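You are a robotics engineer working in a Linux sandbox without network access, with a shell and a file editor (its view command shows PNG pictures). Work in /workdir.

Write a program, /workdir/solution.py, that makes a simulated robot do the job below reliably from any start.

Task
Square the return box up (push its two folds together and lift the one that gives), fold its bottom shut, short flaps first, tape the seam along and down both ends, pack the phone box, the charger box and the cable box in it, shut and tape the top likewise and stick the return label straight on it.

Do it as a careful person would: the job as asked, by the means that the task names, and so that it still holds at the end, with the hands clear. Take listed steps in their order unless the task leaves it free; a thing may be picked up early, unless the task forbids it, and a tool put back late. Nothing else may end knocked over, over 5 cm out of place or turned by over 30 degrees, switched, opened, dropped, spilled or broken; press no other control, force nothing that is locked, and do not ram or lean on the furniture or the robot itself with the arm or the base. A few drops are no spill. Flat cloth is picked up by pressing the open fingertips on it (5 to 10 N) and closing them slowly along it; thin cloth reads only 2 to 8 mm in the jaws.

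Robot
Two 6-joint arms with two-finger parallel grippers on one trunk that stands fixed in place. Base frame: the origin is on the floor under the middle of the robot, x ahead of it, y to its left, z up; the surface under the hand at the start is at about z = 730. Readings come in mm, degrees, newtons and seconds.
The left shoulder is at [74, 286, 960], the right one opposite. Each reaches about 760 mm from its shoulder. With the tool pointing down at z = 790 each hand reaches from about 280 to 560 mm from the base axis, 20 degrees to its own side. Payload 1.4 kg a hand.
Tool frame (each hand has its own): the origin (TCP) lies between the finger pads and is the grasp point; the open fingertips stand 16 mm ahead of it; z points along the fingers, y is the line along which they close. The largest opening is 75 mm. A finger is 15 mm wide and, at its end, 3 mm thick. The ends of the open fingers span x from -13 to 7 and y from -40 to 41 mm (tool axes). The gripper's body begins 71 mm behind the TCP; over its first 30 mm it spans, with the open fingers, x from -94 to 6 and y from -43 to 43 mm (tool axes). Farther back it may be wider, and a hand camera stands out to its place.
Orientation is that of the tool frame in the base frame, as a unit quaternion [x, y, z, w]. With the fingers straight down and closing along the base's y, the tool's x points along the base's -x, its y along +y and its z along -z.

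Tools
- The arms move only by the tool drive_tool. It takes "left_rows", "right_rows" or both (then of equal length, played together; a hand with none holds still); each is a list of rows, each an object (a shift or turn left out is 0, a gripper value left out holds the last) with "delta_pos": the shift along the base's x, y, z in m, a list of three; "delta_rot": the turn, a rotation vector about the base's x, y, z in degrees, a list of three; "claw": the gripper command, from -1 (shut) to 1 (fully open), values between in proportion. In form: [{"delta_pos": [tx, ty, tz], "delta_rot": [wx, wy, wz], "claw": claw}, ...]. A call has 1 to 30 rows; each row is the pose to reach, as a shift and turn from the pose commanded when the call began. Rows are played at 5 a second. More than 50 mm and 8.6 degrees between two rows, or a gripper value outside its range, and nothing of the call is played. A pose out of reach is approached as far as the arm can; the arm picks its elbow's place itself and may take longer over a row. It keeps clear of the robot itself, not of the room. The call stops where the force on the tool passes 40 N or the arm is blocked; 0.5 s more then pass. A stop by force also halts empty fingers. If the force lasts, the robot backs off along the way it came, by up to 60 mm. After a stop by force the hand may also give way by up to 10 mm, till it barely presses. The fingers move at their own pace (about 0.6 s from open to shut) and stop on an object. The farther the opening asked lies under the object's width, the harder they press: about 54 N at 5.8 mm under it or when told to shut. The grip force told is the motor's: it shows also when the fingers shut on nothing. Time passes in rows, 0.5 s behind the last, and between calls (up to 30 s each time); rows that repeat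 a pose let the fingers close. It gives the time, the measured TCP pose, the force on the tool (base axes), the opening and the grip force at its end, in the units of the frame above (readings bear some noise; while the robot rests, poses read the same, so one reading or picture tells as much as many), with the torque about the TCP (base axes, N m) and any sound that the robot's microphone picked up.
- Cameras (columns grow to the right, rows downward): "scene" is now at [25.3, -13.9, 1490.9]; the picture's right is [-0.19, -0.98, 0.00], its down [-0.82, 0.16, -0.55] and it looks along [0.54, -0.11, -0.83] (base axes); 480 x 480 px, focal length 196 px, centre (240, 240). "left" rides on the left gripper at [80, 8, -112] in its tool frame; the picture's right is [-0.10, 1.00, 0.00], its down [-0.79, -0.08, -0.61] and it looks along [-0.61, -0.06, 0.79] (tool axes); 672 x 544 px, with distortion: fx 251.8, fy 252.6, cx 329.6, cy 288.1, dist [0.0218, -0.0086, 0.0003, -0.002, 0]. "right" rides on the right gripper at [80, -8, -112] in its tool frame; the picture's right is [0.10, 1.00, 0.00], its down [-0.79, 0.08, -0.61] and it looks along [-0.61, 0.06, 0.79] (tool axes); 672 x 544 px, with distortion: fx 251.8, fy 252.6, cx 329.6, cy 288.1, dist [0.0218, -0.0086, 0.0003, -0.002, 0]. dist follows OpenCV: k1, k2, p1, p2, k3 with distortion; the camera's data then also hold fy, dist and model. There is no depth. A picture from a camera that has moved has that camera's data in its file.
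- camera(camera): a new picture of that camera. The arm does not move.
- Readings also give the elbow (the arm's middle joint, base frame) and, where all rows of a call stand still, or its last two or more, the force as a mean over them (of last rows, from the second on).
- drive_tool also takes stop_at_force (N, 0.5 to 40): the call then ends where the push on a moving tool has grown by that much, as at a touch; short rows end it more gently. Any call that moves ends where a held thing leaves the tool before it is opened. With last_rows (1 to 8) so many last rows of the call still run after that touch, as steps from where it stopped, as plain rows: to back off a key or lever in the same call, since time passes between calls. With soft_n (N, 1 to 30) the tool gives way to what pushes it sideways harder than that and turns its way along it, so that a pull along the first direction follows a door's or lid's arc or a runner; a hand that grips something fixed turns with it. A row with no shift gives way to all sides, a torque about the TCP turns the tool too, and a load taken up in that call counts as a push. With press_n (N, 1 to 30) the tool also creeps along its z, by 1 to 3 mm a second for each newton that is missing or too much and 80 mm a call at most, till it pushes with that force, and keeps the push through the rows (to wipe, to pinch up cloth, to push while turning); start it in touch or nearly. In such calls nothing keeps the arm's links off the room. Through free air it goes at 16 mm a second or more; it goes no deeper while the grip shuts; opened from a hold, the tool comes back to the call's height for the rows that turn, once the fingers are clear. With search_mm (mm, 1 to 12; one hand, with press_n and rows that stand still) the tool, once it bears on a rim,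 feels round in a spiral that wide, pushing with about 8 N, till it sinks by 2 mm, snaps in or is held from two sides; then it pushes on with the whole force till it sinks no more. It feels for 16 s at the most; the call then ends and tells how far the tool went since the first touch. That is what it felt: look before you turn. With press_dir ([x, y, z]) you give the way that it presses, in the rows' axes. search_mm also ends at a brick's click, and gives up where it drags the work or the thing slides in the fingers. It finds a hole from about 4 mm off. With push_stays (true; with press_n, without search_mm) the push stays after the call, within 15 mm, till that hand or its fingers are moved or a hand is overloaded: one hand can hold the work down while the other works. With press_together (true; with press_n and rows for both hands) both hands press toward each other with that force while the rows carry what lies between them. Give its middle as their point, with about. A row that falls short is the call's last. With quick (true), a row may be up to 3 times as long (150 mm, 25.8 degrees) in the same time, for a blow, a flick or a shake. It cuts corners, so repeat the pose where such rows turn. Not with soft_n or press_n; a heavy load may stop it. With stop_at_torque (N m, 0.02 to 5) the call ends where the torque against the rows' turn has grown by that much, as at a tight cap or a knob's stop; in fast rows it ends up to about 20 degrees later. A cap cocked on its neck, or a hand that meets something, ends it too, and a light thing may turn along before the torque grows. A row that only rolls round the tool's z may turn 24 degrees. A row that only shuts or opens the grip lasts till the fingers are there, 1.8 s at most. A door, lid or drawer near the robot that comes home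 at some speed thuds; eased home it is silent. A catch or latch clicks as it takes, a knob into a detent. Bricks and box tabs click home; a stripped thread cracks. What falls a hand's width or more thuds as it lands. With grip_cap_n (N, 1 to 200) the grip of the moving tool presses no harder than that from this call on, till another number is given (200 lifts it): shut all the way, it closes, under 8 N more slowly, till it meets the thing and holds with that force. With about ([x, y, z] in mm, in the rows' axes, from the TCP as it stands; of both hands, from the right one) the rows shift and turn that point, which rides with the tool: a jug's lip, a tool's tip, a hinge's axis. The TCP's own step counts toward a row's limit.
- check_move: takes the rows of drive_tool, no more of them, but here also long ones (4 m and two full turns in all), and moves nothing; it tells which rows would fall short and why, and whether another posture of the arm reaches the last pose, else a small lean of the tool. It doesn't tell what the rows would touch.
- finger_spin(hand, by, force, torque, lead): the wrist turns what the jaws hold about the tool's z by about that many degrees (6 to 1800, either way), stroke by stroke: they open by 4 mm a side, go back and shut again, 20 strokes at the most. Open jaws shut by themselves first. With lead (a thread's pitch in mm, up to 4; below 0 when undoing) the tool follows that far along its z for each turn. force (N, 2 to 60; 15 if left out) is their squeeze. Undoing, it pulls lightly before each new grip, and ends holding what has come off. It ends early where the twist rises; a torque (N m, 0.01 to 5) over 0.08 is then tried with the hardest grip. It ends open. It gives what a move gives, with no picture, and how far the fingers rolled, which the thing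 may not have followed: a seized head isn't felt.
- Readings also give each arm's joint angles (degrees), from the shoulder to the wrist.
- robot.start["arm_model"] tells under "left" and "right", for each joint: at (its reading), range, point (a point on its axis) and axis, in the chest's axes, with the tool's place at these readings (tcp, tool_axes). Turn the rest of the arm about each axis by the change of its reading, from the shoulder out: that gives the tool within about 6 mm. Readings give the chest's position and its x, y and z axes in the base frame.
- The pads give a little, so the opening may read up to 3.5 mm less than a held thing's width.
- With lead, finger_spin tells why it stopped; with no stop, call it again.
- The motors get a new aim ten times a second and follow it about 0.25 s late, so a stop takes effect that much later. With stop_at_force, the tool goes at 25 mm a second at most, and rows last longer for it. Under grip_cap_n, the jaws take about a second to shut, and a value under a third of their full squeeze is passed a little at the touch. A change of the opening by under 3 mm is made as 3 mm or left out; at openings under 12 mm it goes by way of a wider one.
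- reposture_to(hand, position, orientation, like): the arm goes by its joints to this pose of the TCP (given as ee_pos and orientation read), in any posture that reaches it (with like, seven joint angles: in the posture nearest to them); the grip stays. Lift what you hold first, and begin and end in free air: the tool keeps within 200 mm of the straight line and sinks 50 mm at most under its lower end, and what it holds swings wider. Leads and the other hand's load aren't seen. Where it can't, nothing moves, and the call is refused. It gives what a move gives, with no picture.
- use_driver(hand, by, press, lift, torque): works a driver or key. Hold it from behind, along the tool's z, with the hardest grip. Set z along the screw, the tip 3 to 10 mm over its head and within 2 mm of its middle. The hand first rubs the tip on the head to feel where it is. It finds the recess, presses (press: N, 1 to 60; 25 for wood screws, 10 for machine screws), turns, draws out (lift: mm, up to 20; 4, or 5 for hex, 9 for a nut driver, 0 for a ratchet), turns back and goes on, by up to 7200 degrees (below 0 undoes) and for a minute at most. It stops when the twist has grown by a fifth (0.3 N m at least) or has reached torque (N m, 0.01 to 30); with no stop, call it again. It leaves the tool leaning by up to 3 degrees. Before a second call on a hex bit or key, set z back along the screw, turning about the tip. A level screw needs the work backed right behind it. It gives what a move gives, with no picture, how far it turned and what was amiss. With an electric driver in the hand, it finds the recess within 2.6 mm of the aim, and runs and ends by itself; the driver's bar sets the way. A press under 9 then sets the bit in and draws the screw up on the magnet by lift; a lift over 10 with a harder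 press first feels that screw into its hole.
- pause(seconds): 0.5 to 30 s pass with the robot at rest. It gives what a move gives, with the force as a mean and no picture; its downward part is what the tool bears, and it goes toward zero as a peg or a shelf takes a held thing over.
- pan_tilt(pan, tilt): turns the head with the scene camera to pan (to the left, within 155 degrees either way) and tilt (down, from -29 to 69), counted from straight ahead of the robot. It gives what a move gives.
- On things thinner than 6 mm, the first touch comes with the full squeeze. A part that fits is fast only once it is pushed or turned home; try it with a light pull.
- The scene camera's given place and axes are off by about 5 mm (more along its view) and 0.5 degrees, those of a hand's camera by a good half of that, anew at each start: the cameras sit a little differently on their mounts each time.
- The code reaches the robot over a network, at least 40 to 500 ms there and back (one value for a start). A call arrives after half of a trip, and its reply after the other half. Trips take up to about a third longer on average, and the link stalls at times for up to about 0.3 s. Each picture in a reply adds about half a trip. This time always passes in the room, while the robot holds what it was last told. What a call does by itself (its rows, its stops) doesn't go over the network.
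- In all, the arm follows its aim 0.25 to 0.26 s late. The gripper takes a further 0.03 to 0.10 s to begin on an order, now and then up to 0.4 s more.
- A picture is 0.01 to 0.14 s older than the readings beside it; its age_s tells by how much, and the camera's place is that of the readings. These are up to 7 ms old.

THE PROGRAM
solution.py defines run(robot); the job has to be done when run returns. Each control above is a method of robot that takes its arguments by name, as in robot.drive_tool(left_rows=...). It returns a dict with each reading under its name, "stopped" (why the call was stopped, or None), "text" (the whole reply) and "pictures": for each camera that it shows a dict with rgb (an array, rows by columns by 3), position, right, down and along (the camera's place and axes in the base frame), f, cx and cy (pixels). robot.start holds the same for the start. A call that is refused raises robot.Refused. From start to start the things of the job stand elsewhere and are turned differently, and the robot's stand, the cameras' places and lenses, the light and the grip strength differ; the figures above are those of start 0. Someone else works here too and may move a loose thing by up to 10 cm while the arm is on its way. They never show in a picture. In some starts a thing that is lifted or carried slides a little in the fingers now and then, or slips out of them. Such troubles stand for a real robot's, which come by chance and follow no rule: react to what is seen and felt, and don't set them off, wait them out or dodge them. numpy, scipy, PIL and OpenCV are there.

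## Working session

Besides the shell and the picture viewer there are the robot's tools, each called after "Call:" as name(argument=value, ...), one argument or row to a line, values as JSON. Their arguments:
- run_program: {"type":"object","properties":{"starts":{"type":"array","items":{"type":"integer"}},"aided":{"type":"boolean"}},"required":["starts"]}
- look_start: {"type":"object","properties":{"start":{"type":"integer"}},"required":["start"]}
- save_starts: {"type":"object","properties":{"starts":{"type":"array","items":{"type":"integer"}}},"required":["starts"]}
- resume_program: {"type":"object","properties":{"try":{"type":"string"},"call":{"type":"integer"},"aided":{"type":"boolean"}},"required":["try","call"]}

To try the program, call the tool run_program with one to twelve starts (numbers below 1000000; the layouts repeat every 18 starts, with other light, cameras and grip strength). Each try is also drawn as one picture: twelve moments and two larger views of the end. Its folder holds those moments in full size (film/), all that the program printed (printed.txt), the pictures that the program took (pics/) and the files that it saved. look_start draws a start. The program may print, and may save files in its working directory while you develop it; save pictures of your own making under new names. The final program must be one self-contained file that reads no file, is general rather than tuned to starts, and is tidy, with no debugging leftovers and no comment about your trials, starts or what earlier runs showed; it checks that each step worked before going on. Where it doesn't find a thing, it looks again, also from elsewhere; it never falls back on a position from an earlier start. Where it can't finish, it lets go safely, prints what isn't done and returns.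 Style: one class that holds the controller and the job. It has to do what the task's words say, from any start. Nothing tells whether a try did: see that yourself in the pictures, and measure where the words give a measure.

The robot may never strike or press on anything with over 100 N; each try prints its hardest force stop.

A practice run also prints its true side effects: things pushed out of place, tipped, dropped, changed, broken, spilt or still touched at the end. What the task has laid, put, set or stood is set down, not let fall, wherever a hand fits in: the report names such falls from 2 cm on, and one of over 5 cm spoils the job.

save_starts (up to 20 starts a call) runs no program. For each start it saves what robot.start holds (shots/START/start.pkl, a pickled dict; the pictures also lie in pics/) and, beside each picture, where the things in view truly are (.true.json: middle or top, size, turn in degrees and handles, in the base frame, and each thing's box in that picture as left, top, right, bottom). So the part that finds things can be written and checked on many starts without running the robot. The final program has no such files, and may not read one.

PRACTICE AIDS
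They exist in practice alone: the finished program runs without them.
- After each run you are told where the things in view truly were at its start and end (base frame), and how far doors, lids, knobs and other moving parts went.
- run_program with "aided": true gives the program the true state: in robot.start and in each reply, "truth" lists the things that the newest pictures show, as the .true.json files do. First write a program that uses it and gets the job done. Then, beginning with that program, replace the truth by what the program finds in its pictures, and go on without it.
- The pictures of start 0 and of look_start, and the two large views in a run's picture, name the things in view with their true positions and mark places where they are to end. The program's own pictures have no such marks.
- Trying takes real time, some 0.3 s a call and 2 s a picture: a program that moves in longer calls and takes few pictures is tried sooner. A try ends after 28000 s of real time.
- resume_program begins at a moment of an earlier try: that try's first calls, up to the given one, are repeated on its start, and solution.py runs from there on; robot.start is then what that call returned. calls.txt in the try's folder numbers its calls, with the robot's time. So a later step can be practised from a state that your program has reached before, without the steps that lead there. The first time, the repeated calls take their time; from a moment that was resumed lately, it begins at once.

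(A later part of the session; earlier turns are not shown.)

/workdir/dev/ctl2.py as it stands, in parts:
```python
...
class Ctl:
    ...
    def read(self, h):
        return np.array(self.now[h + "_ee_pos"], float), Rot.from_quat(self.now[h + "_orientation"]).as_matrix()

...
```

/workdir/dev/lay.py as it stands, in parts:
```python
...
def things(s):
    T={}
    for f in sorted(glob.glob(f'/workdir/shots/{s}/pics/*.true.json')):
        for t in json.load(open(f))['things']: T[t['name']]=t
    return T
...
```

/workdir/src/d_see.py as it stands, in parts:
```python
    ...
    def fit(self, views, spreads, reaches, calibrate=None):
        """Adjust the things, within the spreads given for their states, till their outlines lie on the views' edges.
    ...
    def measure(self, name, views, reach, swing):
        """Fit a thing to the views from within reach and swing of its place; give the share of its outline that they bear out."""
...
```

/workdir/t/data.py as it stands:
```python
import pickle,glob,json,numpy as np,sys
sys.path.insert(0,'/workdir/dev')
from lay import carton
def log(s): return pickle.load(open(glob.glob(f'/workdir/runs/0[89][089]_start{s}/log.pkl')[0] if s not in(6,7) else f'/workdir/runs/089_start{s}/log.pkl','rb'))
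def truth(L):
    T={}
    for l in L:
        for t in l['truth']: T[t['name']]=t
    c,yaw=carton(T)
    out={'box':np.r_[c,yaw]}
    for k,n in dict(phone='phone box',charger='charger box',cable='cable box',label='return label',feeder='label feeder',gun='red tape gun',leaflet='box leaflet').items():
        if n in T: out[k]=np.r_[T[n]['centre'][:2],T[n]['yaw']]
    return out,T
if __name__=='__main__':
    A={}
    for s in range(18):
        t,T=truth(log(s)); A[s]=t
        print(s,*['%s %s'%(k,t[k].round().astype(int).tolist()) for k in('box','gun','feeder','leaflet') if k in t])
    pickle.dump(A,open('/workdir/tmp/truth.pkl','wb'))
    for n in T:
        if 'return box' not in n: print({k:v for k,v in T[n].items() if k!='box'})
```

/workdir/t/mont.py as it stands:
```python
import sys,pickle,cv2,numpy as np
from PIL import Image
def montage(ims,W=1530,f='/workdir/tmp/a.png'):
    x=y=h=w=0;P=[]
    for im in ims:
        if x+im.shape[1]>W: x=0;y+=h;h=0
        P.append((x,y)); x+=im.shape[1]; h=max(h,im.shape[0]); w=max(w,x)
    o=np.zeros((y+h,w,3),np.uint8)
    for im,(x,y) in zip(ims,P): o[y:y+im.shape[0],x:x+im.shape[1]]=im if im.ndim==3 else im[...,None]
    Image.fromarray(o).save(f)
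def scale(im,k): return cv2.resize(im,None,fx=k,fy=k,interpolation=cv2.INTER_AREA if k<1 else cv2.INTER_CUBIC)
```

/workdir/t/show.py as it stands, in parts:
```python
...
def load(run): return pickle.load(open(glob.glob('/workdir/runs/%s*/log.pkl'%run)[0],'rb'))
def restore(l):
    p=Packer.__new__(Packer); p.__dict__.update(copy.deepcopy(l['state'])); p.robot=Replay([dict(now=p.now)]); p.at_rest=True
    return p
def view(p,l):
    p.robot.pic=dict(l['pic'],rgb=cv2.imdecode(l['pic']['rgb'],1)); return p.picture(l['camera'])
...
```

```bash
cd /workdir; sed -n 241,460p src/f_box.py
```

```text
        def hold(rise, opening=OPEN, force=0, along=-60):
            return self.rim(Spot(along * X + (8 + rise) * Z, frame(sin(42) * X - cos(42) * Z, -X), np.array([3, 0, 16.0]), opening, -force * Z))

        self.approach(left=hold(85, along=-80))
        self.go(step=15, left=[hold(60), hold(35)])
        self.go(left=[hold(35 - 33 * t, OPEN - 32 * t, 8 * t) for t in np.linspace(0, 1, 10)[1:]] + [hold(2, 39, 9), hold(2, 36, 10), hold(2, 32, 10.3)])
        self.note("hold")
        self.expect("left", 20, "the long flaps")
        self.set_flaps(left=92, right=92, near=88, far=88)

    def tape(self):
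        """Lay one strip of tape up the right end, along the seam and down the left end, and cut it."""
        tail = 46 if self.bottom_shut else 57
        self.move_gun(GUN_STAND, (25, 8))
        self.take("gun", lambda: ("right", gun_grasp(-48, 0, 12, 0)))
        self.shift("right", 200 * Z, step=20)
        self.trim[:] = 0
        self.travel("right", self.roller(-160, 44, -20))
        self.go(right=self.roller(-160, -26, -20))
        self.hold_longs()
        self.note("ready")
        self.look("gun", ["right"])
        self.look("box", ["scene", "left"])
        self.roll(-135, 2 - tail, -20, step=25)
        self.roll(-120, -tail, -20, rows=3)
        self.roll(-107, -tail, -20, 4.5, rows=8)
        for pose in ((-107, -30, -20, 4.5, -1), (-107, -14, -20, 4, -1), (-108, 0, -20, 2.5, -1), (-100, 15, -20, 1.2), (-86, 16, -18, 0.8), (-82, 13, -16, 0.8, 3.5)):
            self.roll(*pose, rows=4)
        self.roll(-72, 13, -15, 1, 5.5, rows=4, feel=Z)
        for pose in ((-40, 13, -10, 1, 6), (0, 13, -5, 1, 7)):
            self.roll(*pose, rows=3)
        aside = Spot(np.array([-40, 52, 6.0]), frame(sin(65) * heading(-40) - cos(65) * Z, -heading(-40)) @ turned(-45 * Z), opening=0)
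        self.go(rows=6, left=self.aim["left"]._replace(push=TCP))
        self.shift("left", 30 * Z - 30 * heading(self.things["box"][2]))
        self.go(left=self.rim(moved(aside, 35 * Z - 20 * X)))
        self.go(step=10, left=self.rim(above(aside, 4)))
        self.go(rows=2, left=[self.rim(aside._replace(push=-force * Z)) for force in (5, 9)])
        self.roll(45, 13, 15, 0, 6)
        self.roll(82, 13, 35, 0, 5, feel=Z)
        self.go(left=self.rim(aside._replace(push=-11 * Z - 2 * X)))
        for pose in ((100, 13, 37, 0, 3), (112, 4, 38, 0, 1.5), (113, -12, 42, -1, 1.5), (111, -20, 46, -4, 1.5)):
            self.roll(*pose, rows=3)
        self.roll(111, -30, 50, -6, 1.5, step=6)
        self.roll(111, -tail, 50, -6.5, 1.5, step=6)
        self.heard.clear()
        for tilt in (44, 38, 32):
            self.roll(110, -tail, tilt, -6.5, 1.2, turn=3)
            if "snap" in self.heard:
                break
        self.roll(130, 2 - tail, 32, rows=4)
        self.roll(122, 50, 15)
        self.go(rows=4, left=self.rim(aside))
        self.shift("left", 50 * Z - 20 * heading(self.things["box"][2]))
        self.go(right=self.roller(-100, 84, 0))
        self.travel("right", above(self.holding("right", GUN_STAND), 200))
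        self.lower("right", GUN_STAND)
        self.shift("right", 110 * Z)

    def taped(self):
        """Whether the cameras show tape all along the seam and well down both ends."""
        self.watch("left")
        self.assume("right", END_VIEW)
        self.look("box")
        views = [self.picture(camera) for camera in CAMERAS]
        faces = [(Z, [(along, 0, 6) for along in range(-90, 91, 15)])] + [(side * X, [(99 * side, 0, 6 - down) for down in (10, 20, 30, 38)]) for side in (-1, 1)]
        for normal, points in faces:
            middle, turn = pose_of(self.rim(Spot(TCP, np.eye(3), TCP)))
            points = middle + (np.array(points)[:, None] + np.outer((-52, 52, -9, 9), Y)) @ turn.T
            facing = [view for view in views if unit(self.eye(view)[0] - points.mean((0, 1))) @ turn @ normal > 0.35]
            orange = np.ma.masked_invalid([sample(view.tones, project(view, self.eye(view), points)) @ [1, -1, 0] for view in facing]).reshape(-1, len(points), 4)
            more = (orange[..., 2:] - orange[..., :2].mean(-1, keepdims=True)).mean(0).filled(0)
            self.note("tape", len(facing), more.min(1).round(2))
            if more.min() < 0.2:
                return False
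        return True

    def seal(self):
        """Shut the creased flaps and tape them."""
        if min(self.things["box"][6:]) < 80 or not self.taped():
            self.bring_box(TAPING, (30, 7))
            self.tape()
        if not self.taped():
            raise RuntimeError("the tape does not cover the seam and both ends")
        self.sealed, self.things["box"][3:] = True, 90

    # ------------------------------------------------------------ turning and packing
    def lay_down(self):
        """Hang the box between two fingertips near its open end, so that it swings over, and set it on its far wall."""
        def tips(share, height, away=0, squeeze=0):
            ahead, bear = cos(38) * Y - sin(38) * Z, 0.13 * squeeze * Z * (height > 102)
            aslant = frame(cos(24) * ahead - sin(24) * X, np.cross(ahead, X)) @ turned(12 * Z)
            left = Spot(-(99 + away) * X + height * Z, frame(sin(74) * X - cos(74) * Z, -X), np.array([-11, 0, 16.0]), 0, bear + squeeze * X)
            right = Spot((99 + away) * X + height * Z, aslant, np.array([6, 3, 16.0]), 0, bear - squeeze * X)
            return [on(start + share * (LYING - start), spot) for spot in (left, right)]

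        def play(pairs, **options):
            self.go(left=[pair[0] for pair in pairs], right=[pair[1] for pair in pairs], **options)

        self.bring_box(TAPING, (35, 180))
        start = self.things["box"][:3] - 55 * heading(self.things["box"][2] + 90)
        self.approach(**dict(zip(HANDS, tips(0, 125, 42))))
        play([tips(0, 102 + rise, away) for rise, away in ((5, 28), (0, 15), (0, 8), (0, 2))], rows=2)
        play([tips(0, 102, 0, 5)] * 2, rows=5)
        self.note("hung")
        play([tips(share, np.interp(share, np.linspace(0, 1, 5), (102, 142, 169, 182, 179)), 0, 5) for share in np.linspace(0, 1, 17)[1:]], rows=2)
        play([tips(1, 128, 0, 5)], step=4)
        self.note("down")
        play([tips(1, 128)], rows=4)
        self.stance, self.bottom_shut, self.sealed = "lying", True, False
        self.things["box"] = np.r_[LYING + 14 * heading(LYING[2] + 90), 90, 0, 0, 0, 0]
        play([tips(1, 128 + rise, away) for rise, away in ((0, 15), (30, 30), (70, 45))])
        self.see_box()

    def pack(self, name):
        """Put an item into the open box."""
        def choose():
            grasp = self.packing_grasp(name)
            if not grasp:
                raise RuntimeError(f"the {name} cannot be taken where it lies")
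            return "left", grasp

        def place(turn):
            origin, axes = self.in_hand("left")
            return np.array([*self.rim(Spot(u * X + w * Y, axes)).point[:2], self.things["box"][2] + turn - bearing(axes[0])])

        def over(turn):
            return self.holding("left", place(turn), TABLE + 184)

        u, w, turns, floor = PACKING[name][2:]
        self.bring_box(FILLING, (20, 8))
        if not self.packing_grasp(name):
            self.clear_table()
        self.take(name, choose)
        self.shift("left", HOVER * Z, step=20)
        turn = max(turns, key=lambda turn: joint_room(joints_for("left", *pose_of(over(turn)))))
        self.travel("left", over(turn))
        self.note("over")
        self.look("box")
        self.go(left=over(turn))
        self.lower("left", place(turn), TABLE + floor, ITEMS[name][1] + 8)
        self.note("packed")
        self.shift("left", (175 - floor) * Z, step=25)
        del self.things[name]

    # ------------------------------------------------------------ the label
    def label_fits(self, place, swivel):
        """Whether, with the box at this place and the fingers turned so far on the label, it can be peeled and stuck."""
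        others = self.obstacles(but=["box", "label"])
        return (self.can_reach("left", [self.rim(spot, place) for spot in laying(swivel)[::2]], self.obstacles(but=["box"]))
                and self.can_reach("right", [self.rim(dab(*pose), place) for pose in ((45, 24, 14), (39, 0, 60), (-45, 24, 14))], others)
                and self.can_reach("left", peeling(self.things["label"], swivel), others + self.parts("box", True, np.r_[place, self.things["box"][3:]])))

    def plan_label(self):
        """A place for the box and a turn of the fingers on the label that leave room for the errors of sliding."""
        state = self.things["box"]
        places = map(np.array, itertools.product(range(390, 500, 15), range(-330, -140, 20), state[2:3]))
        plans = sorted(itertools.product(places, range(-30, 31, 5)), key=lambda plan: np.linalg.norm(plan[0] - state[:3]) + 4 * abs(plan[1]))
        for place, swivel in plans:
            if all(self.label_fits(place + off, swivel) for off in (TCP, 12 * Y + 6 * Z, 12 * X, -12 * X - 6 * Z)) and self.room_round("box", [np.r_[place, state[3:]]]) > 25:
                return place
        raise RuntimeError("no hand can bring the label to the box")

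    def peel_label(self):
        """Slide the box out of the way, pinch the end of the label that stands out from its feeder, and draw it off."""
        self.see_box()
        self.look("label")
        for _ in range(5):
            swivels = [swivel for swivel in range(-30, 31, 5) if self.label_fits(self.things["box"][:3], swivel)]
            if not swivels:
                self.bring_box(self.plan_label(), (14, 180))
                self.watch()
                continue
            swivel = min(swivels[1:-1] or swivels, key=abs)
            self.travel("left", peeling(self.things["label"], swivel)[0])
            if self.look("label") < 15:
                break
        else:
            raise RuntimeError("the label is out of reach")
        path = peeling(self.things["label"], swivel)
        self.go(step=20, left=path[1])
        drift = -0.7 * self.miss("left")
        self.note("before")
        self.go(step=8, left=[moved(spot, drift) for spot in path[2:4]])
        self.note("in")
        if not 0.1 < self.grip("left", 0) < 3:
            raise RuntimeError("the fingers missed the label")
        self.swivel, self.things["feeder"] = swivel, self.things.pop("label")
        self.go(step=8, left=path[4:])

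    def lay_label(self):
        """Let the label's hanging end down on the box, pin it there and draw the fingers out from under it."""
        self.travel("left", self.rim(laying(self.swivel)[0]))
        self.look("box", ["scene", "right"])
        path = [self.rim(spot) for spot in laying(self.swivel)]
        self.go(left=path[1])
        drift = -0.7 * self.miss("left")
        self.note("over")
        self.go(step=5, turn=3, left=[moved(spot, drift) for spot in path[2:6]])
        self.note("laid")
        self.things["sticker"] = np.array([*self.rim(dab(0, 0)).point[:2], self.things["box"][2]])
        self.travel("right", self.rim(dab(39, 0, 60)))
        self.go(step=15, right=self.rim(dab(39, 0, 4)))
        self.go(rows=4, right=self.rim(dab(39, 0, 0, 5)))
        self.swivel = None
        self.go(rows=4, left=path[6])
        self.go(step=5, left=path[7:11])
        self.go(left=path[11])
        self.shift("right", 60 * Z)

    def press_label(self):
        """Press the label down all over, and see that it lies straight on the top."""
        self.watch("left")
        self.travel("right", self.rim(dab(39, 0, 60)))
        places = ((39, 0), (0, 0), (-39, 0), (-45, -24), (-45, 24), (0, 24), (0, -24), (45, -24), (45, 24))
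        self.go(rows=2, right=[self.rim(dab(*place, *touch)) for place in places for touch in ((14,), (2,), (0, 7), (0, 7), (2,), (14,))])
        self.shift("right", 60 * Z)
        self.see_box()
        self.look("sticker")
        self.labelled = near(self.things["sticker"], np.array([*self.rim(dab(0, 0)).point[:2], self.things["box"][2]]), (30, 8))
```

```bash
cd /workdir; cat t/show.py t/dbg.py; nproc; free -g
```

```text
# show.py run first[,last] [scale]: overlays of logged looks
exec(open('/workdir/t/off.py').read())
import types
sys.modules["devspot"] = types.ModuleType("devspot"); sys.modules["devspot"].Spot = Spot
def load(run): return pickle.load(open(glob.glob('/workdir/runs/%s*/log.pkl'%run)[0],'rb'))
def restore(l):
    p=Packer.__new__(Packer); p.__dict__.update(copy.deepcopy(l['state'])); p.robot=Replay([dict(now=p.now)]); p.at_rest=True
    return p
def view(p,l):
    p.robot.pic=dict(l['pic'],rgb=cv2.imdecode(l['pic']['rgb'],1)); return p.picture(l['camera'])
import copy
if __name__=='__main__':
    L=load(sys.argv[1]); ims=[]; k=float(sys.argv[3]) if len(sys.argv)>3 else .75
    for i in eval(sys.argv[2]):
        l=L[i]; p=restore(l); v=view(p,l)
        if 'found' in l: p.things[l['name']]=l['found']
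        im=overlay(p,v,[l.get('name','box')] if len(sys.argv)<5 else sys.argv[4].split())
        if l['camera']=='scene': im=np.ascontiguousarray(im[100:644,200:872])
        cv2.putText(im,str(i),(5,25),0,.8,(255,255,0),2); ims.append(scale(im,k))
    montage(ims)
exec(open('/workdir/t/show.py').read().split("if __name__")[0])
def marks(run): return pickle.load(open(glob.glob('/workdir/runs/%s*/marks.pkl'%run)[0],'rb'))
def at(run,name):
    p=Packer.__new__(Packer); p.__dict__.update(marks(run)[name][0]); return p
2
               total        used        free      shared  buff/cache   available
Mem:               3           0           3           0           0           3
Swap:              0           0           0
```

```bash
cd /workdir; grep -n "look#10[0-9]\|TROUBLE\|@ seal\|tape\|review" runs/107_start5/full.txt | cut -c1-220 | head -60; python3 t/show.py 107_start2 '102,103' 1.0
```

```text
19:181    review 0.99 l 2 0 0 0 0; 0.96 l 2 0 0 0 0; l[-1 0 0] w75.0 r[1 0 2] w75.0
73:399 @ seal0
105:465    tape 2 [0.7 0.7 0.7 0.7 0.7 0.7 0.7 0.7 0.6 0.6 0.6 0.6 0.8] l[0 1 0] w0.0 r[2 -2 -3] w59.8
106:465    tape 2 [0.6 0.6 0.6 0.6] l[0 1 0] w0.0 r[2 -2 -3] w59.8
107:465    tape 1 [0.4 0.4 0.4 0.3] l[0 1 0] w0.0 r[2 -2 -3] w59.8
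124:519 look#101 charger  465 209 90 | err 3 2 0 | exp 0 -1 0 | 1.00 58
126:525 look#102 box  351 -7 -119 90 -1 0 2 1 | err -1 -1 0 0 -1 0 1 -1 | exp 2 2 0 | 0.84 232
129:536 look#105 cable  555 224 90 | err 2 1 0 | exp 0 1 0 | 1.00 60
131:542 look#106 box  351 -7 -119 90 -1 0 1 -3 | err -1 -1 0 0 0 0 -1 -4 | exp 0 0 0 | 0.81 213
134:553 look#109 box  353 -4 -119 90 0 -2 -2 2 | err 2 2 -1 0 1 -2 -3 0 | exp -2 -3 0 | 1.00 75
147:637 @ seal1
154:676    review 0.91 s 90 84 85 47 49; 0.77 s 90 91 93 94 83; l[0 1 2] w54.5 r[0 1 3] w59.8
155:676 @ seal2
162:715    review 0.94 s 90 84 83 49 52; 0.83 s 90 91 92 92 85; l[-1 0 2] w54.5 r[1 1 1] w59.8
163:715 @ seal3
195:781    tape 3 [0.6 0.4 0.4 0.4 0.5 0.5 0.5 0.5 0.5 0.5 0.5 0.6 0.7] l[1 0 -2] w0.0 r[1 -1 -3] w59.8
196:781    tape 2 [0.5 0.4 0.4 0.4] l[1 0 -2] w0.0 r[1 -1 -3] w59.8
197:781    tape 1 [0.3 0.3 0.3 0.2] l[1 0 -2] w0.0 r[1 -1 -3] w59.8
```

```bash
cd /workdir; sed -n 1,60p runs/107_start5/full.txt | cut -c1-200
```

```text
0 @ survey0
53 @ square_up0
54 look#15 phone  301 -111 -86 | err -2 -5 -1 | exp 2 4 0 | 1.00 86
65 look#16 phone  329 209 0 | err 2 1 0 | exp 1 1 0 | 1.00 86
68 look#17 phone  329 208 -1 | err 2 0 -1 | exp 0 1 0 | 1.00 86
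79 look#18 phone  330 209 0 | err 3 0 0 | exp 0 1 0 | 1.00 86
82 look#19 phone  330 209 0 | err 3 0 0 | exp 0 0 0 | 1.00 86
93 look#20 phone  329 209 0 | err 2 2 0 | exp 1 1 0 | 1.00 86
96 look#21 phone  329 209 0 | err 2 1 0 | exp 0 0 0 | 1.00 86
107 look#22 phone  329 209 0 | err 2 0 0 | exp 1 1 0 | 1.00 86
110 look#23 phone  329 208 0 | err 2 0 0 | exp 0 0 0 | 1.00 86
121 look#24 phone  330 209 0 | err 2 1 0 | exp 0 1 0 | 1.00 86
124 look#25 phone  330 208 0 | err 2 1 0 | exp 0 0 0 | 1.00 86
135 look#26 phone  329 209 0 | err 2 0 0 | exp 1 1 0 | 1.00 86
138 look#27 phone  329 208 0 | err 2 0 0 | exp 0 1 0 | 1.00 86
149 look#28 phone  331 209 0 | err 2 1 0 | exp -1 1 0 | 1.00 86
152 look#29 phone  331 209 0 | err 2 1 0 | exp 0 0 0 | 1.00 86
163 look#30 phone  331 210 0 | err 3 1 0 | exp -1 0 0 | 1.00 86
181    review 0.99 l 2 0 0 0 0; 0.96 l 2 0 0 0 0; l[-1 0 0] w75.0 r[1 0 2] w75.0
181 @ square_up1
182 look#35 charger  422 -68 -59 | err 0 -4 0 | exp 0 4 0 | 1.00 62
193 look#36 charger  465 208 90 | err 3 1 0 | exp 0 2 0 | 1.00 62
197 look#37 cable  579 -52 -81 | err 3 -1 0 | exp -1 0 0 | 0.99 86
203    slid [-7.2 -3.5 -0. ] l[0 1 -2] w72.2 r[-1 8 8] w0.0
204    slid [-2.5 -4.  -0. ] l[0 1 -2] w72.2 r[-4 12 8] w0.0
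205    slid [-1.  -3.3 -0. ] l[0 1 -2] w72.2 r[-7 14 8] w0.0
208 look#39 cable  497 9 -80 | err 4 1 0 | exp 1 -2 -1 | 0.96 80
213 look#41 cable  494 5 -80 | err 0 -3 0 | exp 3 4 0 | 1.00 64
224 look#42 cable  554 225 90 | err 2 3 0 | exp 1 0 0 | 1.00 64
228 look#43 box  526 -322 -71 2 0 0 0 0 | err 0 -1 0 | exp -2 2 0 | 0.88 209
234    slid [-6.9  2.2 -0. ] l[0 -2 -1] w68.0 r[4 6 5] w0.0
235    slid [-3.7 -1.5 -0. ] l[0 -2 -1] w68.0 r[4 10 5] w0.0
236    slid [-3.8 -1.6 -0. ] l[0 -2 -1] w68.0 r[4 14 5] w0.0
239 look#45 box  429 -143 -71 2 0 0 0 0 | err 2 -1 -1 | exp -4 3 -1 | 0.88 248
245 look#47 box  428 -142 -70 2 0 0 0 0 | err 0 0 0 | exp 2 -1 0 | 0.85 370
252    slid [-11.3   5.5  -0. ] [-7.3  1.6 -0. ] l[9 9 6] w0.0 r[4 6 5] w0.0
253    slid [-10.3   6.7  -0. ] [-5.9  1.8 -0. ] l[19 16 7] w0.0 r[8 11 5] w0.0
254    slid [-6.8  3.3 -0. ] [ 2.6 -2.3 -0. ] l[24 21 6] w0.0 r[5 10 4] w0.0
257 look#50 box  426 -143 -87 2 0 0 0 0 | err 0 0 0 | exp -1 3 1 | 0.82 359
262 look#53 gun  548 -652 28 | err 4 1 -1 | exp -6 2 -1 | 0.98 91
273 look#54 gun  396 -550 46 | err 3 1 0 | exp -6 7 1 | 0.99 93
277 look#55 box  425 -143 -87 2 0 0 0 0 | err 0 1 0 | exp 0 0 0 | 0.90 341
283 look#58 box  424 -143 -89 2 0 0 0 0 | err -1 0 -1 | exp 1 0 1 | 1.00 120
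287    touch l[-2 0 1] w0.0 r[1 -1 2] w5.8
288    touch l[-2 -1 2] w0.0 r[1 -1 2] w5.8
289    touch l[-9 1 2] w0.0 r[10 1 3] w5.8
290    touch l[5 -5 2] w0.0 r[-2 1 2] w5.5
291    sq 12 l[4 -4 2] w0.0 r[1 1 -3] w5.2
292    sq 15 l[4 -4 2] w0.0 r[0 0 -3] w5.0
293    sq 30 l[3 -1 2] w0.0 r[0 -1 -3] w5.5
294    sq 50 l[3 0 2] w0.0 r[-1 -1 1] w5.8
295    sq 70 l[2 0 2] w0.0 r[-6 -1 4] w6.0
296    sq 90 l[1 1 2] w0.0 r[-4 1 3] w6.0
297    sq 108 l[1 1 2] w0.0 r[-5 -2 3] w6.0
308 look#59 box  427 -49 -89 87 1 2 -2 1 | err 2 -1 0 1 1 2 -2 1 | exp -6 1 2 | 0.94 349
312 @ stand_up0
313 look#62 box  427 -49 -89 86 1 4 -2 0 | err 1 -1 0 0 1 4 -2 0 | exp 0 0 0 | 0.99 90
317    at l[1 1 -2] w0.0 r[4 11 26] w3.0
318    bite l[1 1 -2] w0.0 r[1 2 2] w2.8
326 look#63 box  477 -197 -64 79 -2 0 4 -1 | err 1 0 0 0 -2 0 3 -3 | exp 3 -15 0 | 0.90 311
```

View /workdir/tmp/a.png

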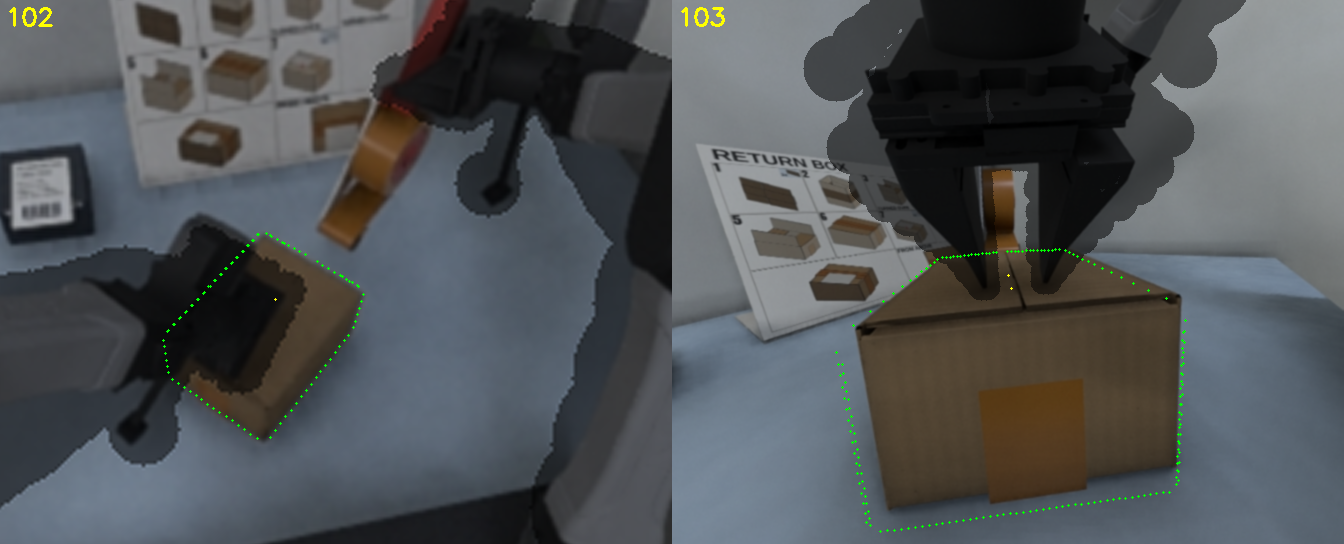

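```bash
cd /workdir; sed -n 145,200p runs/107_start5/full.txt | cut -c1-200; grep -n "FAIL" runs/107_start2/full.txt | cut -c1-200
```

```text
625    long l[0 -2 3] w2.5 r[4 0 -4] w75.0
633 look#122 box  426 -148 -49 90 83 83 40 41 | err 0 1 -1 0 -3 -3 1 1 | exp -6 -4 0 | 0.92 274
637 @ seal1
638 look#125 gun  387 -551 47 | err 0 -3 0 | exp 3 8 0 | 0.89 132
646 look#126 box  425 -148 -49 90 83 83 41 41 | err 0 1 -1 0 -3 -3 2 1 | exp 1 0 0 | 0.98 53
650    hold l[5 0 4] w31.8 r[0 2 7] w21.8
650    ready l[5 0 4] w31.8 r[0 2 7] w21.8
650 inhand#127 gun  [ 1.4 -0.2 -0.4  0.   0.5 -0.5] true-mine uwz -1 -3 3 | 0.78 77
652 look#128 box FAIL 426 -148 -49 90 92 92 88 88 | err 1 1 -1 0 2 2 -1 0 | exp 0 0 0 | 0.53 227
676    review 0.91 s 90 84 85 47 49; 0.77 s 90 91 93 94 83; l[0 1 2] w54.5 r[0 1 3] w59.8
676 @ seal2
677 look#134 gun  386 -554 47 | err -1 -3 0 | exp -2 8 -1 | 0.84 130
685 look#135 box  425 -148 -49 90 84 85 49 49 | err 0 2 -1 0 -3 -2 0 1 | exp 0 -1 0 | 1.00 51
689    hold l[1 -2 2] w32.8 r[1 1 8] w21.8
689    ready l[1 -2 2] w32.8 r[1 1 8] w21.8
689 inhand#136 gun  [ 1.2 -0.3 -0.8 -0.   0.1 -0.4] true-mine uwz -1 -2 2 | 0.76 72
691 look#137 box FAIL 426 -149 -49 90 92 92 88 88 | err 0 1 -1 0 2 2 -2 -2 | exp 0 0 0 | 0.52 198
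715    review 0.94 s 90 84 83 49 52; 0.83 s 90 91 92 92 85; l[-1 0 2] w54.5 r[1 1 1] w59.8
715 @ seal3
716 look#143 gun  386 -557 48 | err 0 -4 1 | exp -3 8 -2 | 0.86 136
724 look#144 box  425 -149 -49 90 84 83 51 52 | err 0 2 -1 0 -3 -4 0 1 | exp 1 -1 0 | 0.98 51
728    hold l[1 -3 3] w32.5 r[2 1 7] w21.8
728    ready l[1 -3 3] w32.5 r[2 1 7] w21.8
728 inhand#145 gun  [ 1.3 -0.1 -0.2  0.   0.6 -0.5] true-mine uwz -1 -1 3 | 0.77 78
730 look#146 box  428 -154 -47 90 90 92 85 93 | err 3 -4 1 0 0 2 -6 3 | exp -3 4 -2 | 0.57 212
733    roll (-135, -44, -20) [0. 0. 0.] l[0 -3 3] w32.5 r[4 1 8] w21.8
734    roll (-120, -46, -20) [ 0. -1.  0.] l[0 -3 3] w32.5 r[2 1 3] w21.8
735    roll (-107, -46, -20, 4.5) [ 0. -1.  0.] l[0 -3 3] w32.5 r[3 1 5] w21.8
736    roll (-107, -30, -20, 4.5, -1) [ 0. -1.  0.] l[0 -3 3] w32.5 r[3 2 3] w21.8
737    roll (-107, -14, -20, 4, -1) [ 0. -1.  0.] l[0 -3 3] w32.5 r[2 2 3] w21.8
738    roll (-108, 0, -20, 2.5, -1) [ 0. -2.  0.] l[0 -3 3] w32.5 r[-18 2 10] w21.8
739    roll (-100, 15, -20, 1.2) [ 0. -2.  0.] l[0 -3 3] w32.5 r[-15 -2 5] w21.8
740    roll (-86, 16, -18, 0.8) [0. 0. 0.] l[0 -3 3] w32.5 r[-9 -2 4] w21.8
741    roll (-82, 13, -16, 0.8, 3.5) [0. 1. 0.] l[0 -3 2] w32.5 r[-7 -5 -4] w21.8
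742    roll (-72, 13, -15, 1, 5.5) [0. 3. 0.] l[0 -3 2] w32.5 r[-8 -3 -4] w21.8
743    roll (-40, 13, -10, 1, 6) [ 0.  3. -4.] l[0 -3 2] w32.5 r[-8 -2 0] w21.8
744    roll (0, 13, -5, 1, 7) [ 0.  3. -4.] l[0 -3 2] w32.5 r[-5 -1 0] w21.8
750    roll (45, 13, 15, 0, 6) [ 0.  2. -4.] l[1 1 10] w0.0 r[0 -1 1] w21.8
751    roll (82, 13, 35, 0, 5) [ 0.  1. -4.] l[1 1 10] w0.0 r[-2 -2 1] w21.8
753    roll (100, 13, 37, 0, 3) [ 0.  2. -3.] l[0 1 9] w0.0 r[-3 -4 -4] w21.8
754    roll (112, 4, 38, 0, 1.5) [ 0.  3. -3.] l[0 0 9] w0.0 r[-4 -3 -4] w21.8
755    roll (113, -12, 42, -1, 1.5) [ 0.  3. -3.] l[0 0 9] w0.0 r[0 0 -1] w21.8
756    roll (111, -20, 46, -4, 1.5) [ 0.  1. -3.] l[0 1 10] w0.0 r[-3 2 1] w21.8
757    roll (111, -30, 50, -6, 1.5) [ 0. -0. -3.] l[0 1 10] w0.0 r[-3 2 0] w21.8
758    roll (111, -46, 50, -6.5, 1.5) [ 0. -2. -3.] l[0 0 9] w0.0 r[-4 3 1] w21.8
759    roll (110, -46, 44, -6.5, 1.2) [ 0. -3. -3.] l[0 0 9] w0.0 r[-4 4 1] w21.8
760    roll (110, -46, 38, -6.5, 1.2) [ 0. -3. -3.] l[2 2 9] w0.0 r[-2 3 2] w21.8
761    roll (130, -44, 32) [ 0. -3. -3.] l[2 2 9] w0.0 r[-1 4 4] w21.8
762    roll (122, 50, 15) [ 0. -4. -3.] l[2 2 9] w0.0 r[0 8 8] w21.8
774 look#148 box  430 -149 -47 90 90 85 87 88 | err 0 1 0 0 0 -5 -3 -2 | exp -1 -5 -1 | 0.96 252
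781    tape 3 [0.6 0.4 0.4 0.4 0.5 0.5 0.5 0.5 0.5 0.5 0.5 0.6 0.7] l[1 0 -2] w0.0 r[1 -1 -3] w59.8
781    tape 2 [0.5 0.4 0.4 0.4] l[1 0 -2] w0.0 r[1 -1 -3] w59.8
781    tape 1 [0.3 0.3 0.3 0.2] l[1 0 -2] w0.0 r[1 -1 -3] w59.8
128:487 look#102 box FAIL 428 -148 -49 90 92 92 88 88 | err 1 -1 -1 0 2 2 -2 -2 | exp 0 0 0 | 0.39 216
136:526 look#111 box FAIL 427 -148 -49 90 92 92 88 88 | err 0 -1 -1 0 2 2 -2 -2 | exp 0 0 0 | 0.37 204
144:565 look#120 box FAIL 427 -147 -50 90 92 92 88 88 | err 0 -1 -1 0 2 2 -2 -2 | exp 0 0 0 | 0.38 202
152:604 look#129 box FAIL 428 -149 -49 90 92 92 88 88 | err 0 -1 -1 0 2 2 -2 -2 | exp 0 0 0 | 0.37 205
```

```bash
cd /workdir; python3 t/show.py 107_start5 '148,149,150,151,152,153' 0.75; grep -n "tape \|look#.*box" runs/107_start4/full.txt | cut -c1-150 | tail -40
```

```text
17:134 look#32 box  419 -140 -86 2 0 0 0 0 | err -1 0 -1 | exp 0 -1 0 | 1.00 101
29:159 look#33 box  416 -42 -88 86 1 3 -2 0 | err 21 -1 12 0 1 3 -2 0 | exp -4 -4 2 | 0.94 324
31:164 look#36 box  421 -42 -87 85 1 5 -2 0 | err 5 -2 1 0 1 5 -2 0 | exp -5 0 -1 | 0.99 82
34:177 look#37 box  480 -193 -64 79 0 0 4 -2 | err -2 -2 0 1 0 0 3 -1 | exp 0 -19 0 | 0.92 301
36:184 look#40 box  483 -193 -64 78 0 -1 2 0 | err 1 -1 0 -1 0 -1 2 1 | exp -3 -1 0 | 1.00 63
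38:197 look#41 box  473 -179 -64 94 1 54 2 -2 | err -2 -2 0 0 1 1 2 -1 | exp 3 -1 0 | 0.91 331
39:203 look#44 box  476 -178 -63 92 0 52 -2 1 | err 1 -1 1 -1 0 -1 -2 1 | exp -3 -2 -1 | 0.98 60
43:229 look#45 box  475 -197 -64 90 85 84 41 -5 | err -1 -3 0 1 -1 -1 1 -2 | exp 5 -15 0 | 0.92 290
44:234 look#48 box  477 -195 -63 88 83 84 41 -2 | err 1 -1 1 -1 -3 -1 1 1 | exp -2 -2 -1 | 0.99 87
46:247 look#49 box  425 -154 -49 90 85 86 39 43 | err -1 -2 -1 1 -1 1 1 2 | exp -5 2 0 | 0.92 305
49:260 look#53 box  427 -152 -49 89 85 86 40 43 | err 2 0 0 -1 -1 1 1 2 | exp -3 -2 -1 | 1.00 52
53:266 look#55 box  426 -154 -47 92 92 92 90 79 | err 1 -2 1 2 2 2 0 -11 | exp -1 0 -2 | 0.74 163
78:310 look#57 box  432 -155 -44 92 92 92 94 86 | err 0 -2 0 2 2 2 3 -4 | exp -6 1 -3 | 0.91 272
79:317    tape 2 [0.6 0.6 0.6 0.7 0.7 0.7 0.6 0.6 0.6 0.6 0.5 0.5 0.7] l[1 -1 -1] w0.0 r[0 -1 -2] w59.8
80:317    tape 2 [0.6 0.6 0.5 0.5] l[1 -1 -1] w0.0 r[0 -1 -2] w59.8
81:317    tape 1 [0.3 0.3 0.3 0.3] l[1 -1 -1] w0.0 r[0 -1 -2] w59.8
83:320 look#63 box  434 -155 -44 90 90 90 90 90 | err 2 -2 0 0 0 0 0 0 | exp -2 0 -1 | 0.97 96
86:331 look#64 box  480 -129 -75 90 0 2 -1 -1 | err 0 -3 0 180 0 2 -2 -1 | exp 3 3 0 | 0.87 283
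88:336 look#67 box  481 -128 -74 90 -3 2 -1 -1 | err 20 4 12 180 -3 2 -2 -2 | exp 0 -1 0 | 0.93 76
91:349 look#68 box  356 -8 -117 90 -2 1 -1 1 | err -1 -4 0 0 -2 1 -1 0 | exp -1 3 -2 | 0.88 236
95:360 look#72 box  355 -7 -117 90 0 2 2 1 | err -2 -2 -1 0 0 2 1 0 | exp 1 -2 1 | 0.81 187
110:424 look#87 box  357 -5 -117 90 0 1 1 -1 | err 0 -1 0 0 0 1 1 0 | exp -2 -4 0 | 0.93 137
115:441 look#91 box  358 -5 -117 90 0 1 1 -1 | err 0 -1 -1 0 0 1 1 0 | exp 0 -1 0 | 0.94 127
118:452 look#94 box  358 -4 -117 90 2 0 -1 -1 | err 1 0 0 0 2 0 -2 0 | exp -1 -1 0 | 1.00 62
119:464 look#95 box  480 -209 -64 90 0 -1 1 -1 | err -1 -1 0 0 0 -1 2 0 | exp 0 -3 0 | 0.94 276
120:470 look#98 box  481 -208 -63 90 0 -1 0 0 | err 1 1 0 0 0 -1 1 1 | exp -2 -2 0 | 1.00 43
122:483 look#99 box  479 -209 -64 90 1 53 1 -2 | err -1 0 -1 0 1 1 1 -1 | exp 0 -1 0 | 0.92 302
123:489 look#102 box  481 -209 -63 90 -1 51 -2 1 | err 1 -1 0 0 -1 0 -2 1 | exp -2 1 -1 | 0.94 48
127:515 look#103 box  482 -205 -63 90 83 83 39 -2 | err -1 -2 0 0 -3 -2 0 -1 | exp -2 -7 -1 | 0.89 280
128:520 look#106 box  484 -202 -63 90 81 84 39 -1 | err 0 1 0 0 -4 -2 -1 0 | exp -1 -2 -1 | 0.96 76
130:533 look#107 box  427 -149 -49 90 82 83 40 43 | err -1 -1 -1 0 -4 -3 1 3 | exp -7 -3 0 | 0.90 245
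133:546 look#111 box  428 -147 -48 90 82 83 41 42 | err 0 1 0 0 -4 -3 2 2 | exp -1 -2 -1 | 0.98 44
137:552 look#113 box  427 -152 -50 90 91 93 89 91 | err 0 -5 -3 0 2 4 -1 2 | exp -1 3 2 | 0.55 203
162:596 look#115 box  427 -150 -48 90 91 93 89 89 | err 0 -2 0 0 2 3 -1 -1 | exp 0 -3 -2 | 0.86 234
163:603    tape 3 [0.5 0.4 0.4 0.4 0.4 0.4 0.4 0.4 0.4 0.4 0.4 0.5 0.6] l[2 0 -2] w0.0 r[2 -1 -2] w59.8
164:603    tape 2 [0.5 0.4 0.4 0.4] l[2 0 -2] w0.0 r[2 -1 -2] w59.8
165:603    tape 1 [0.3 0.3 0.3 0.3] l[2 0 -2] w0.0 r[2 -1 -2] w59.8
167:604 look#121 box  426 -150 -48 90 90 90 90 90 | err -1 -2 0 0 0 0 0 0 | exp 1 0 0 | 0.91 250
173:622 look#130 box  425 -151 -48 90 90 90 90 90 | err -3 -3 0 0 0 0 0 0 | exp 2 1 0 | 0.80 149
177:643 look#132 box  426 -149 -48 90 90 90 90 90 | err -1 -1 0 0 0 0 0 0 | exp -1 -2 0 | 0.91 247
```

View /workdir/tmp/a.png

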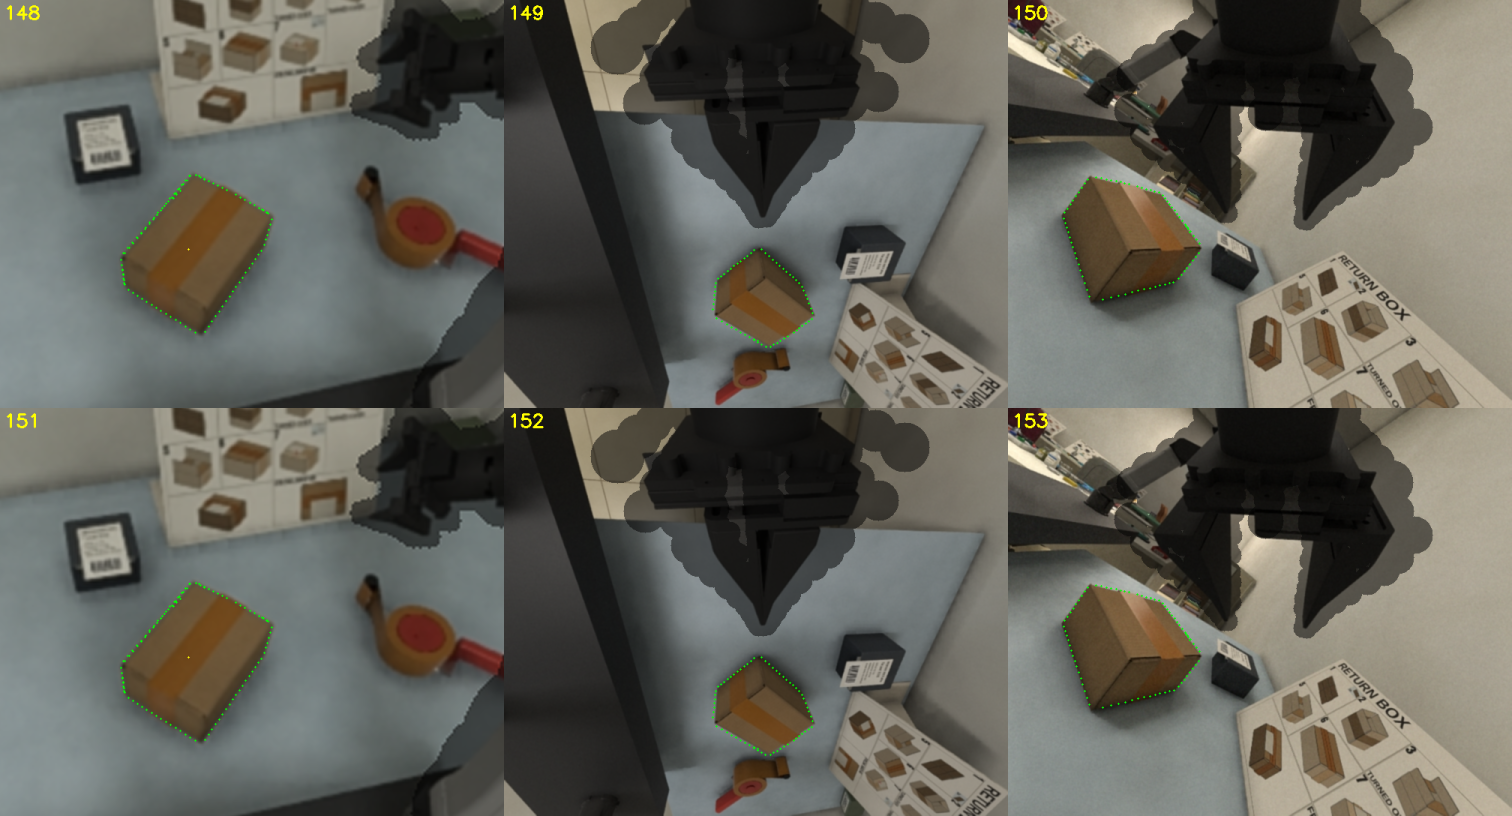

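```bash
cd /workdir; cat t/off.py | head -40; cat > t/hold.py <<'EOF'
exec(open('/workdir/t/dbg.py').read())
import os
for d in sorted(glob.glob('/workdir/runs/10[3-7]_*')):
    if not os.path.exists(d+'/log.pkl'): continue
    L=pickle.load(open(d+'/log.pkl','rb'))
    for i,l in enumerate(L):
        if l.get('name')=='box' and l['first']==i and l['camera']=='scene' and l['state']['held']['right'] and L[i+1].get('first')==i and L[i+1]['camera']=='left':
            p=restore(l); b=p.things['box'].copy(); v=view(p,l)
            t=l['truth']
            p.sealed=False
            s=p.measure('box',[v],12,6); a=p.things['box'].copy()
            p.things['box']=b.copy(); 
            v.nudge[:]=0; tl=p.fit([v],{'box':[4,4,2,2,0,0,3,3]},(6,4,3,2)); c=p.things['box'].copy()
            print(d[-10:],i,p.bottom_shut,'before',(b-t)[:4].round(1),'both',(l['found']-t)[:4].round(1),'scene',(a-t)[:4].round(1),round(s,2),'tight',(c-t)[:4].round(1), tl['box'])
EOF
python3 t/hold.py
```

```text
import glob,time,pickle,sys
from data import log,truth
from mont import *
exec(''.join(open(f).read() for f in sorted(glob.glob('/workdir/src/[a-z]_*.py')) if 't_kin' not in f))
Packer.note=lambda *a: None
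np.set_printoptions(suppress=True,linewidth=200,precision=2)
TRUE=pickle.load(open('/workdir/tmp/truth.pkl','rb'))
class Replay:
    def __init__(s,L): s.start=L[0]['now']
    def camera(s,camera): return dict(pictures={camera:s.pic})
def views_of(p,L,idx):
    out=[]
    for i in idx:
        p.now=L[i]['now']; p.robot.pic=L[i]['pic']; out.append(p.picture(L[i]['camera']))
    return out
def overlay(p,view,names):
    im=view.rgb.clip(0,255).astype(np.uint8); im[np.isnan(view.tones[...,0])]//=2
    k=3 if view.camera=='scene' else 1
    im=scale(im,k) if k>1 else im
    for n in names:
        m=p.marks(n,view,3 if k>1 else 6)
        for u,o in zip(project(view,p.eye(view),m.points),m.outer): cv2.circle(im,tuple(((u+.5)*k).astype(int).tolist()),1,(0,255,0) if o else (255,255,0),-1)
    return im[300:1050,300:1300] if k>1 else np.ascontiguousarray(im[::-1,::-1])
def put(p,t):
    for n in ('phone','charger','cable','label','gun','leaflet'):
        if n in t: p.things[n]=t[n].astype(float).copy()
    p.things['box']=np.r_[t['box'],2,0,0,0,0.]
105_start7 11 True before [ 0.2  0.7 -0.8  0.2] both [ 1.8 -3.1  1.   0.2] scene [-1.5  2.3 -0.5  0.2] 1.0 tight [-1.   1.9 -0.7  0.4] [[56. 56.]]
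106_start3 146 False before [ 1.1 -0.3 -1.  -0.2] both [ 0.2 -0.8 -0.6 -0.2] scene [ 6.3  1.5 -0.4 -1.9] 0.95 tight [ 5.2  1.4 -0.6 -0.7] [[52. 55.]]
106_start3 150 False before [ 0.9 -0.6 -1.  -0.8] both [-1.4 -3.8 -0.3  1.4] scene [ 0.2 -1.5  3.2 -4. ] 0.8 tight [ 3.4  1.9 -0.6 -0.9] [[54. 54.]]
107_start2 55 False before [ 0.2 -0.8 -0.4  0.5] both [ 2.3 -5.7  1.3  0.3] scene [ 0.7  0.3 -1.1 -2.3] 1.0 tight [ 0.9  0.1 -0.6  0.4] [[49. 53.]]
107_start2 102 True before [ 0.8 -1.1 -0.6  0.1] both [ 0.8 -1.1 -0.6  0.1] scene [-1.1  1.9 -1.3  0.1] 0.99 tight [-0.4  0.9 -0.8  0.3] [[62. 63.]]
107_start2 111 True before [-0.1 -1.3 -0.7 -0.1] both [-0.1 -1.3 -0.7 -0.1] scene [-1.3  2.1 -1.2 -0.1] 0.99 tight [-0.9  1.2 -0.9 -0. ] [[63. 64.]]
107_start2 120 True before [ 0.5 -1.1 -0.7 -0.3] both [ 0.5 -1.1 -0.7 -0.3] scene [-1.   2.2 -1.2 -0.3] 0.97 tight [-0.5  1.2 -0.9 -0.3] [[63. 63.]]
107_start2 129 True before [ 0.3 -1.2 -0.7  0.1] both [ 0.3 -1.2 -0.7  0.1] scene [-1.3  2.3 -1.2  0.1] 0.99 tight [-0.6  1.2 -1.   0.1] [[63. 63.]]
107_start4 55 False before [-0.2 -1.6 -1.1  0.6] both [ 1.3 -2.   1.2  2.5] scene [ 1.8  0.6 -0.6  0.2] 0.98 tight [ 1.3  0.1 -0.8  0.4] [[46. 47.]]
107_start4 113 True before [-1.1 -1.1 -0.9 -0.1] both [-0.4 -4.5 -2.6 -0.1] scene [ 0.1  0.4  0.  -0.1] 1.0 tight [-0.2  0.1 -0.5  0.1] [[53. 53.]]
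107_start5 81 False before [ 1.5 -0.3 -0.8  0.1] both [ 3.7 -2.  -0.8 -3.2] scene [ 0.8  0.4 -0.5  0.2] 1.0 tight [ 0.8  0.4 -0.5  0.1] [[63. 63.]]
107_start5 128 True before [ 0.6  0.8 -1.1  0.1] both [ 0.6  0.8 -1.1  0.1] scene [ 0.1  1.2 -0.7  0.1] 1.0 tight [ 0.2  1.2 -0.8  0.2] [[62. 62.]]
107_start5 137 True before [ 0.1  0.6 -0.8  0.1] both [ 0.1  0.6 -0.8  0.1] scene [ 0.1  1.1 -0.7  0.1] 0.98 tight [ 0.1  1.  -0.7  0.1] [[62. 63.]]
107_start5 146 True before [-0.2  0.2 -0.5  0.1] both [ 2.7 -3.6  1.1  0.1] scene [-0.1  1.2 -0.5  0.1] 0.98 tight [-0.   1.  -0.5  0.2] [[61. 62.]]
```

```bash
cd /workdir; for d in runs/10[2-7]_*; do echo $d $(grep -h "^end\| end " $d/printed.txt | sed 's/.*end/end/'); done; ps aux --sort=-%cpu | head -5; tail -5 runs/107_start4/calls.txt; ls runs/107_start4
```

```text
runs/102_start7 end 298 t662 cpu 2
runs/103_start7 end 304 t664 cpu 1
runs/104_start7 end 372 t797 cpu 5
runs/105_start7 end 534 t1161 cpu 7
runs/106_start0 end 233 t498 cpu 78
runs/106_start1 end 227 t468 cpu 77
runs/106_start2 end 151 t355 cpu 41
runs/106_start3 end 625 t1175 cpu 77
runs/107_start2 end 606 t1173 cpu 52 pics 131 09:50:53 10:38:44
runs/107_start4 end 666 t1207 cpu 48 pics 140 09:50:53 10:39:47
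runs/107_start5 end 781 t1444 cpu 57 pics 154 09:50:53 10:46:05
USER       PID %CPU %MEM    VSZ   RSS TTY      STAT START   TIME COMMAND
root      8478  0.2  0.0      0     0 ?        I    05:19   0:53 [kdamond.0]
root         1  0.2  0.3  67180 14152 ?        S<Ll Dec24   1:40 /process_api --firecracker-init --addr 0.0.0.0:2024 --max-ws-buffer-size 32768 --block-local-connections --log-vsock-port 5002 --control-vsock-port 5001 --listen-vsock-port 2024 --tcp-readiness-only --auth-required
root     12420  0.0  0.0      0     0 ?        I    09:47   0:01 [kworker/1:1-cgroup_pidlist_destroy]
662 1198.7 s drive_tool
663 1199.9 s pause
664 1199.9 s camera
665 1204.4 s drive_tool
666 1207.0 s drive_tool
calls.txt
film
film.png
full.txt
log.pkl
marks.pkl
pics
printed.txt
solution.py
```

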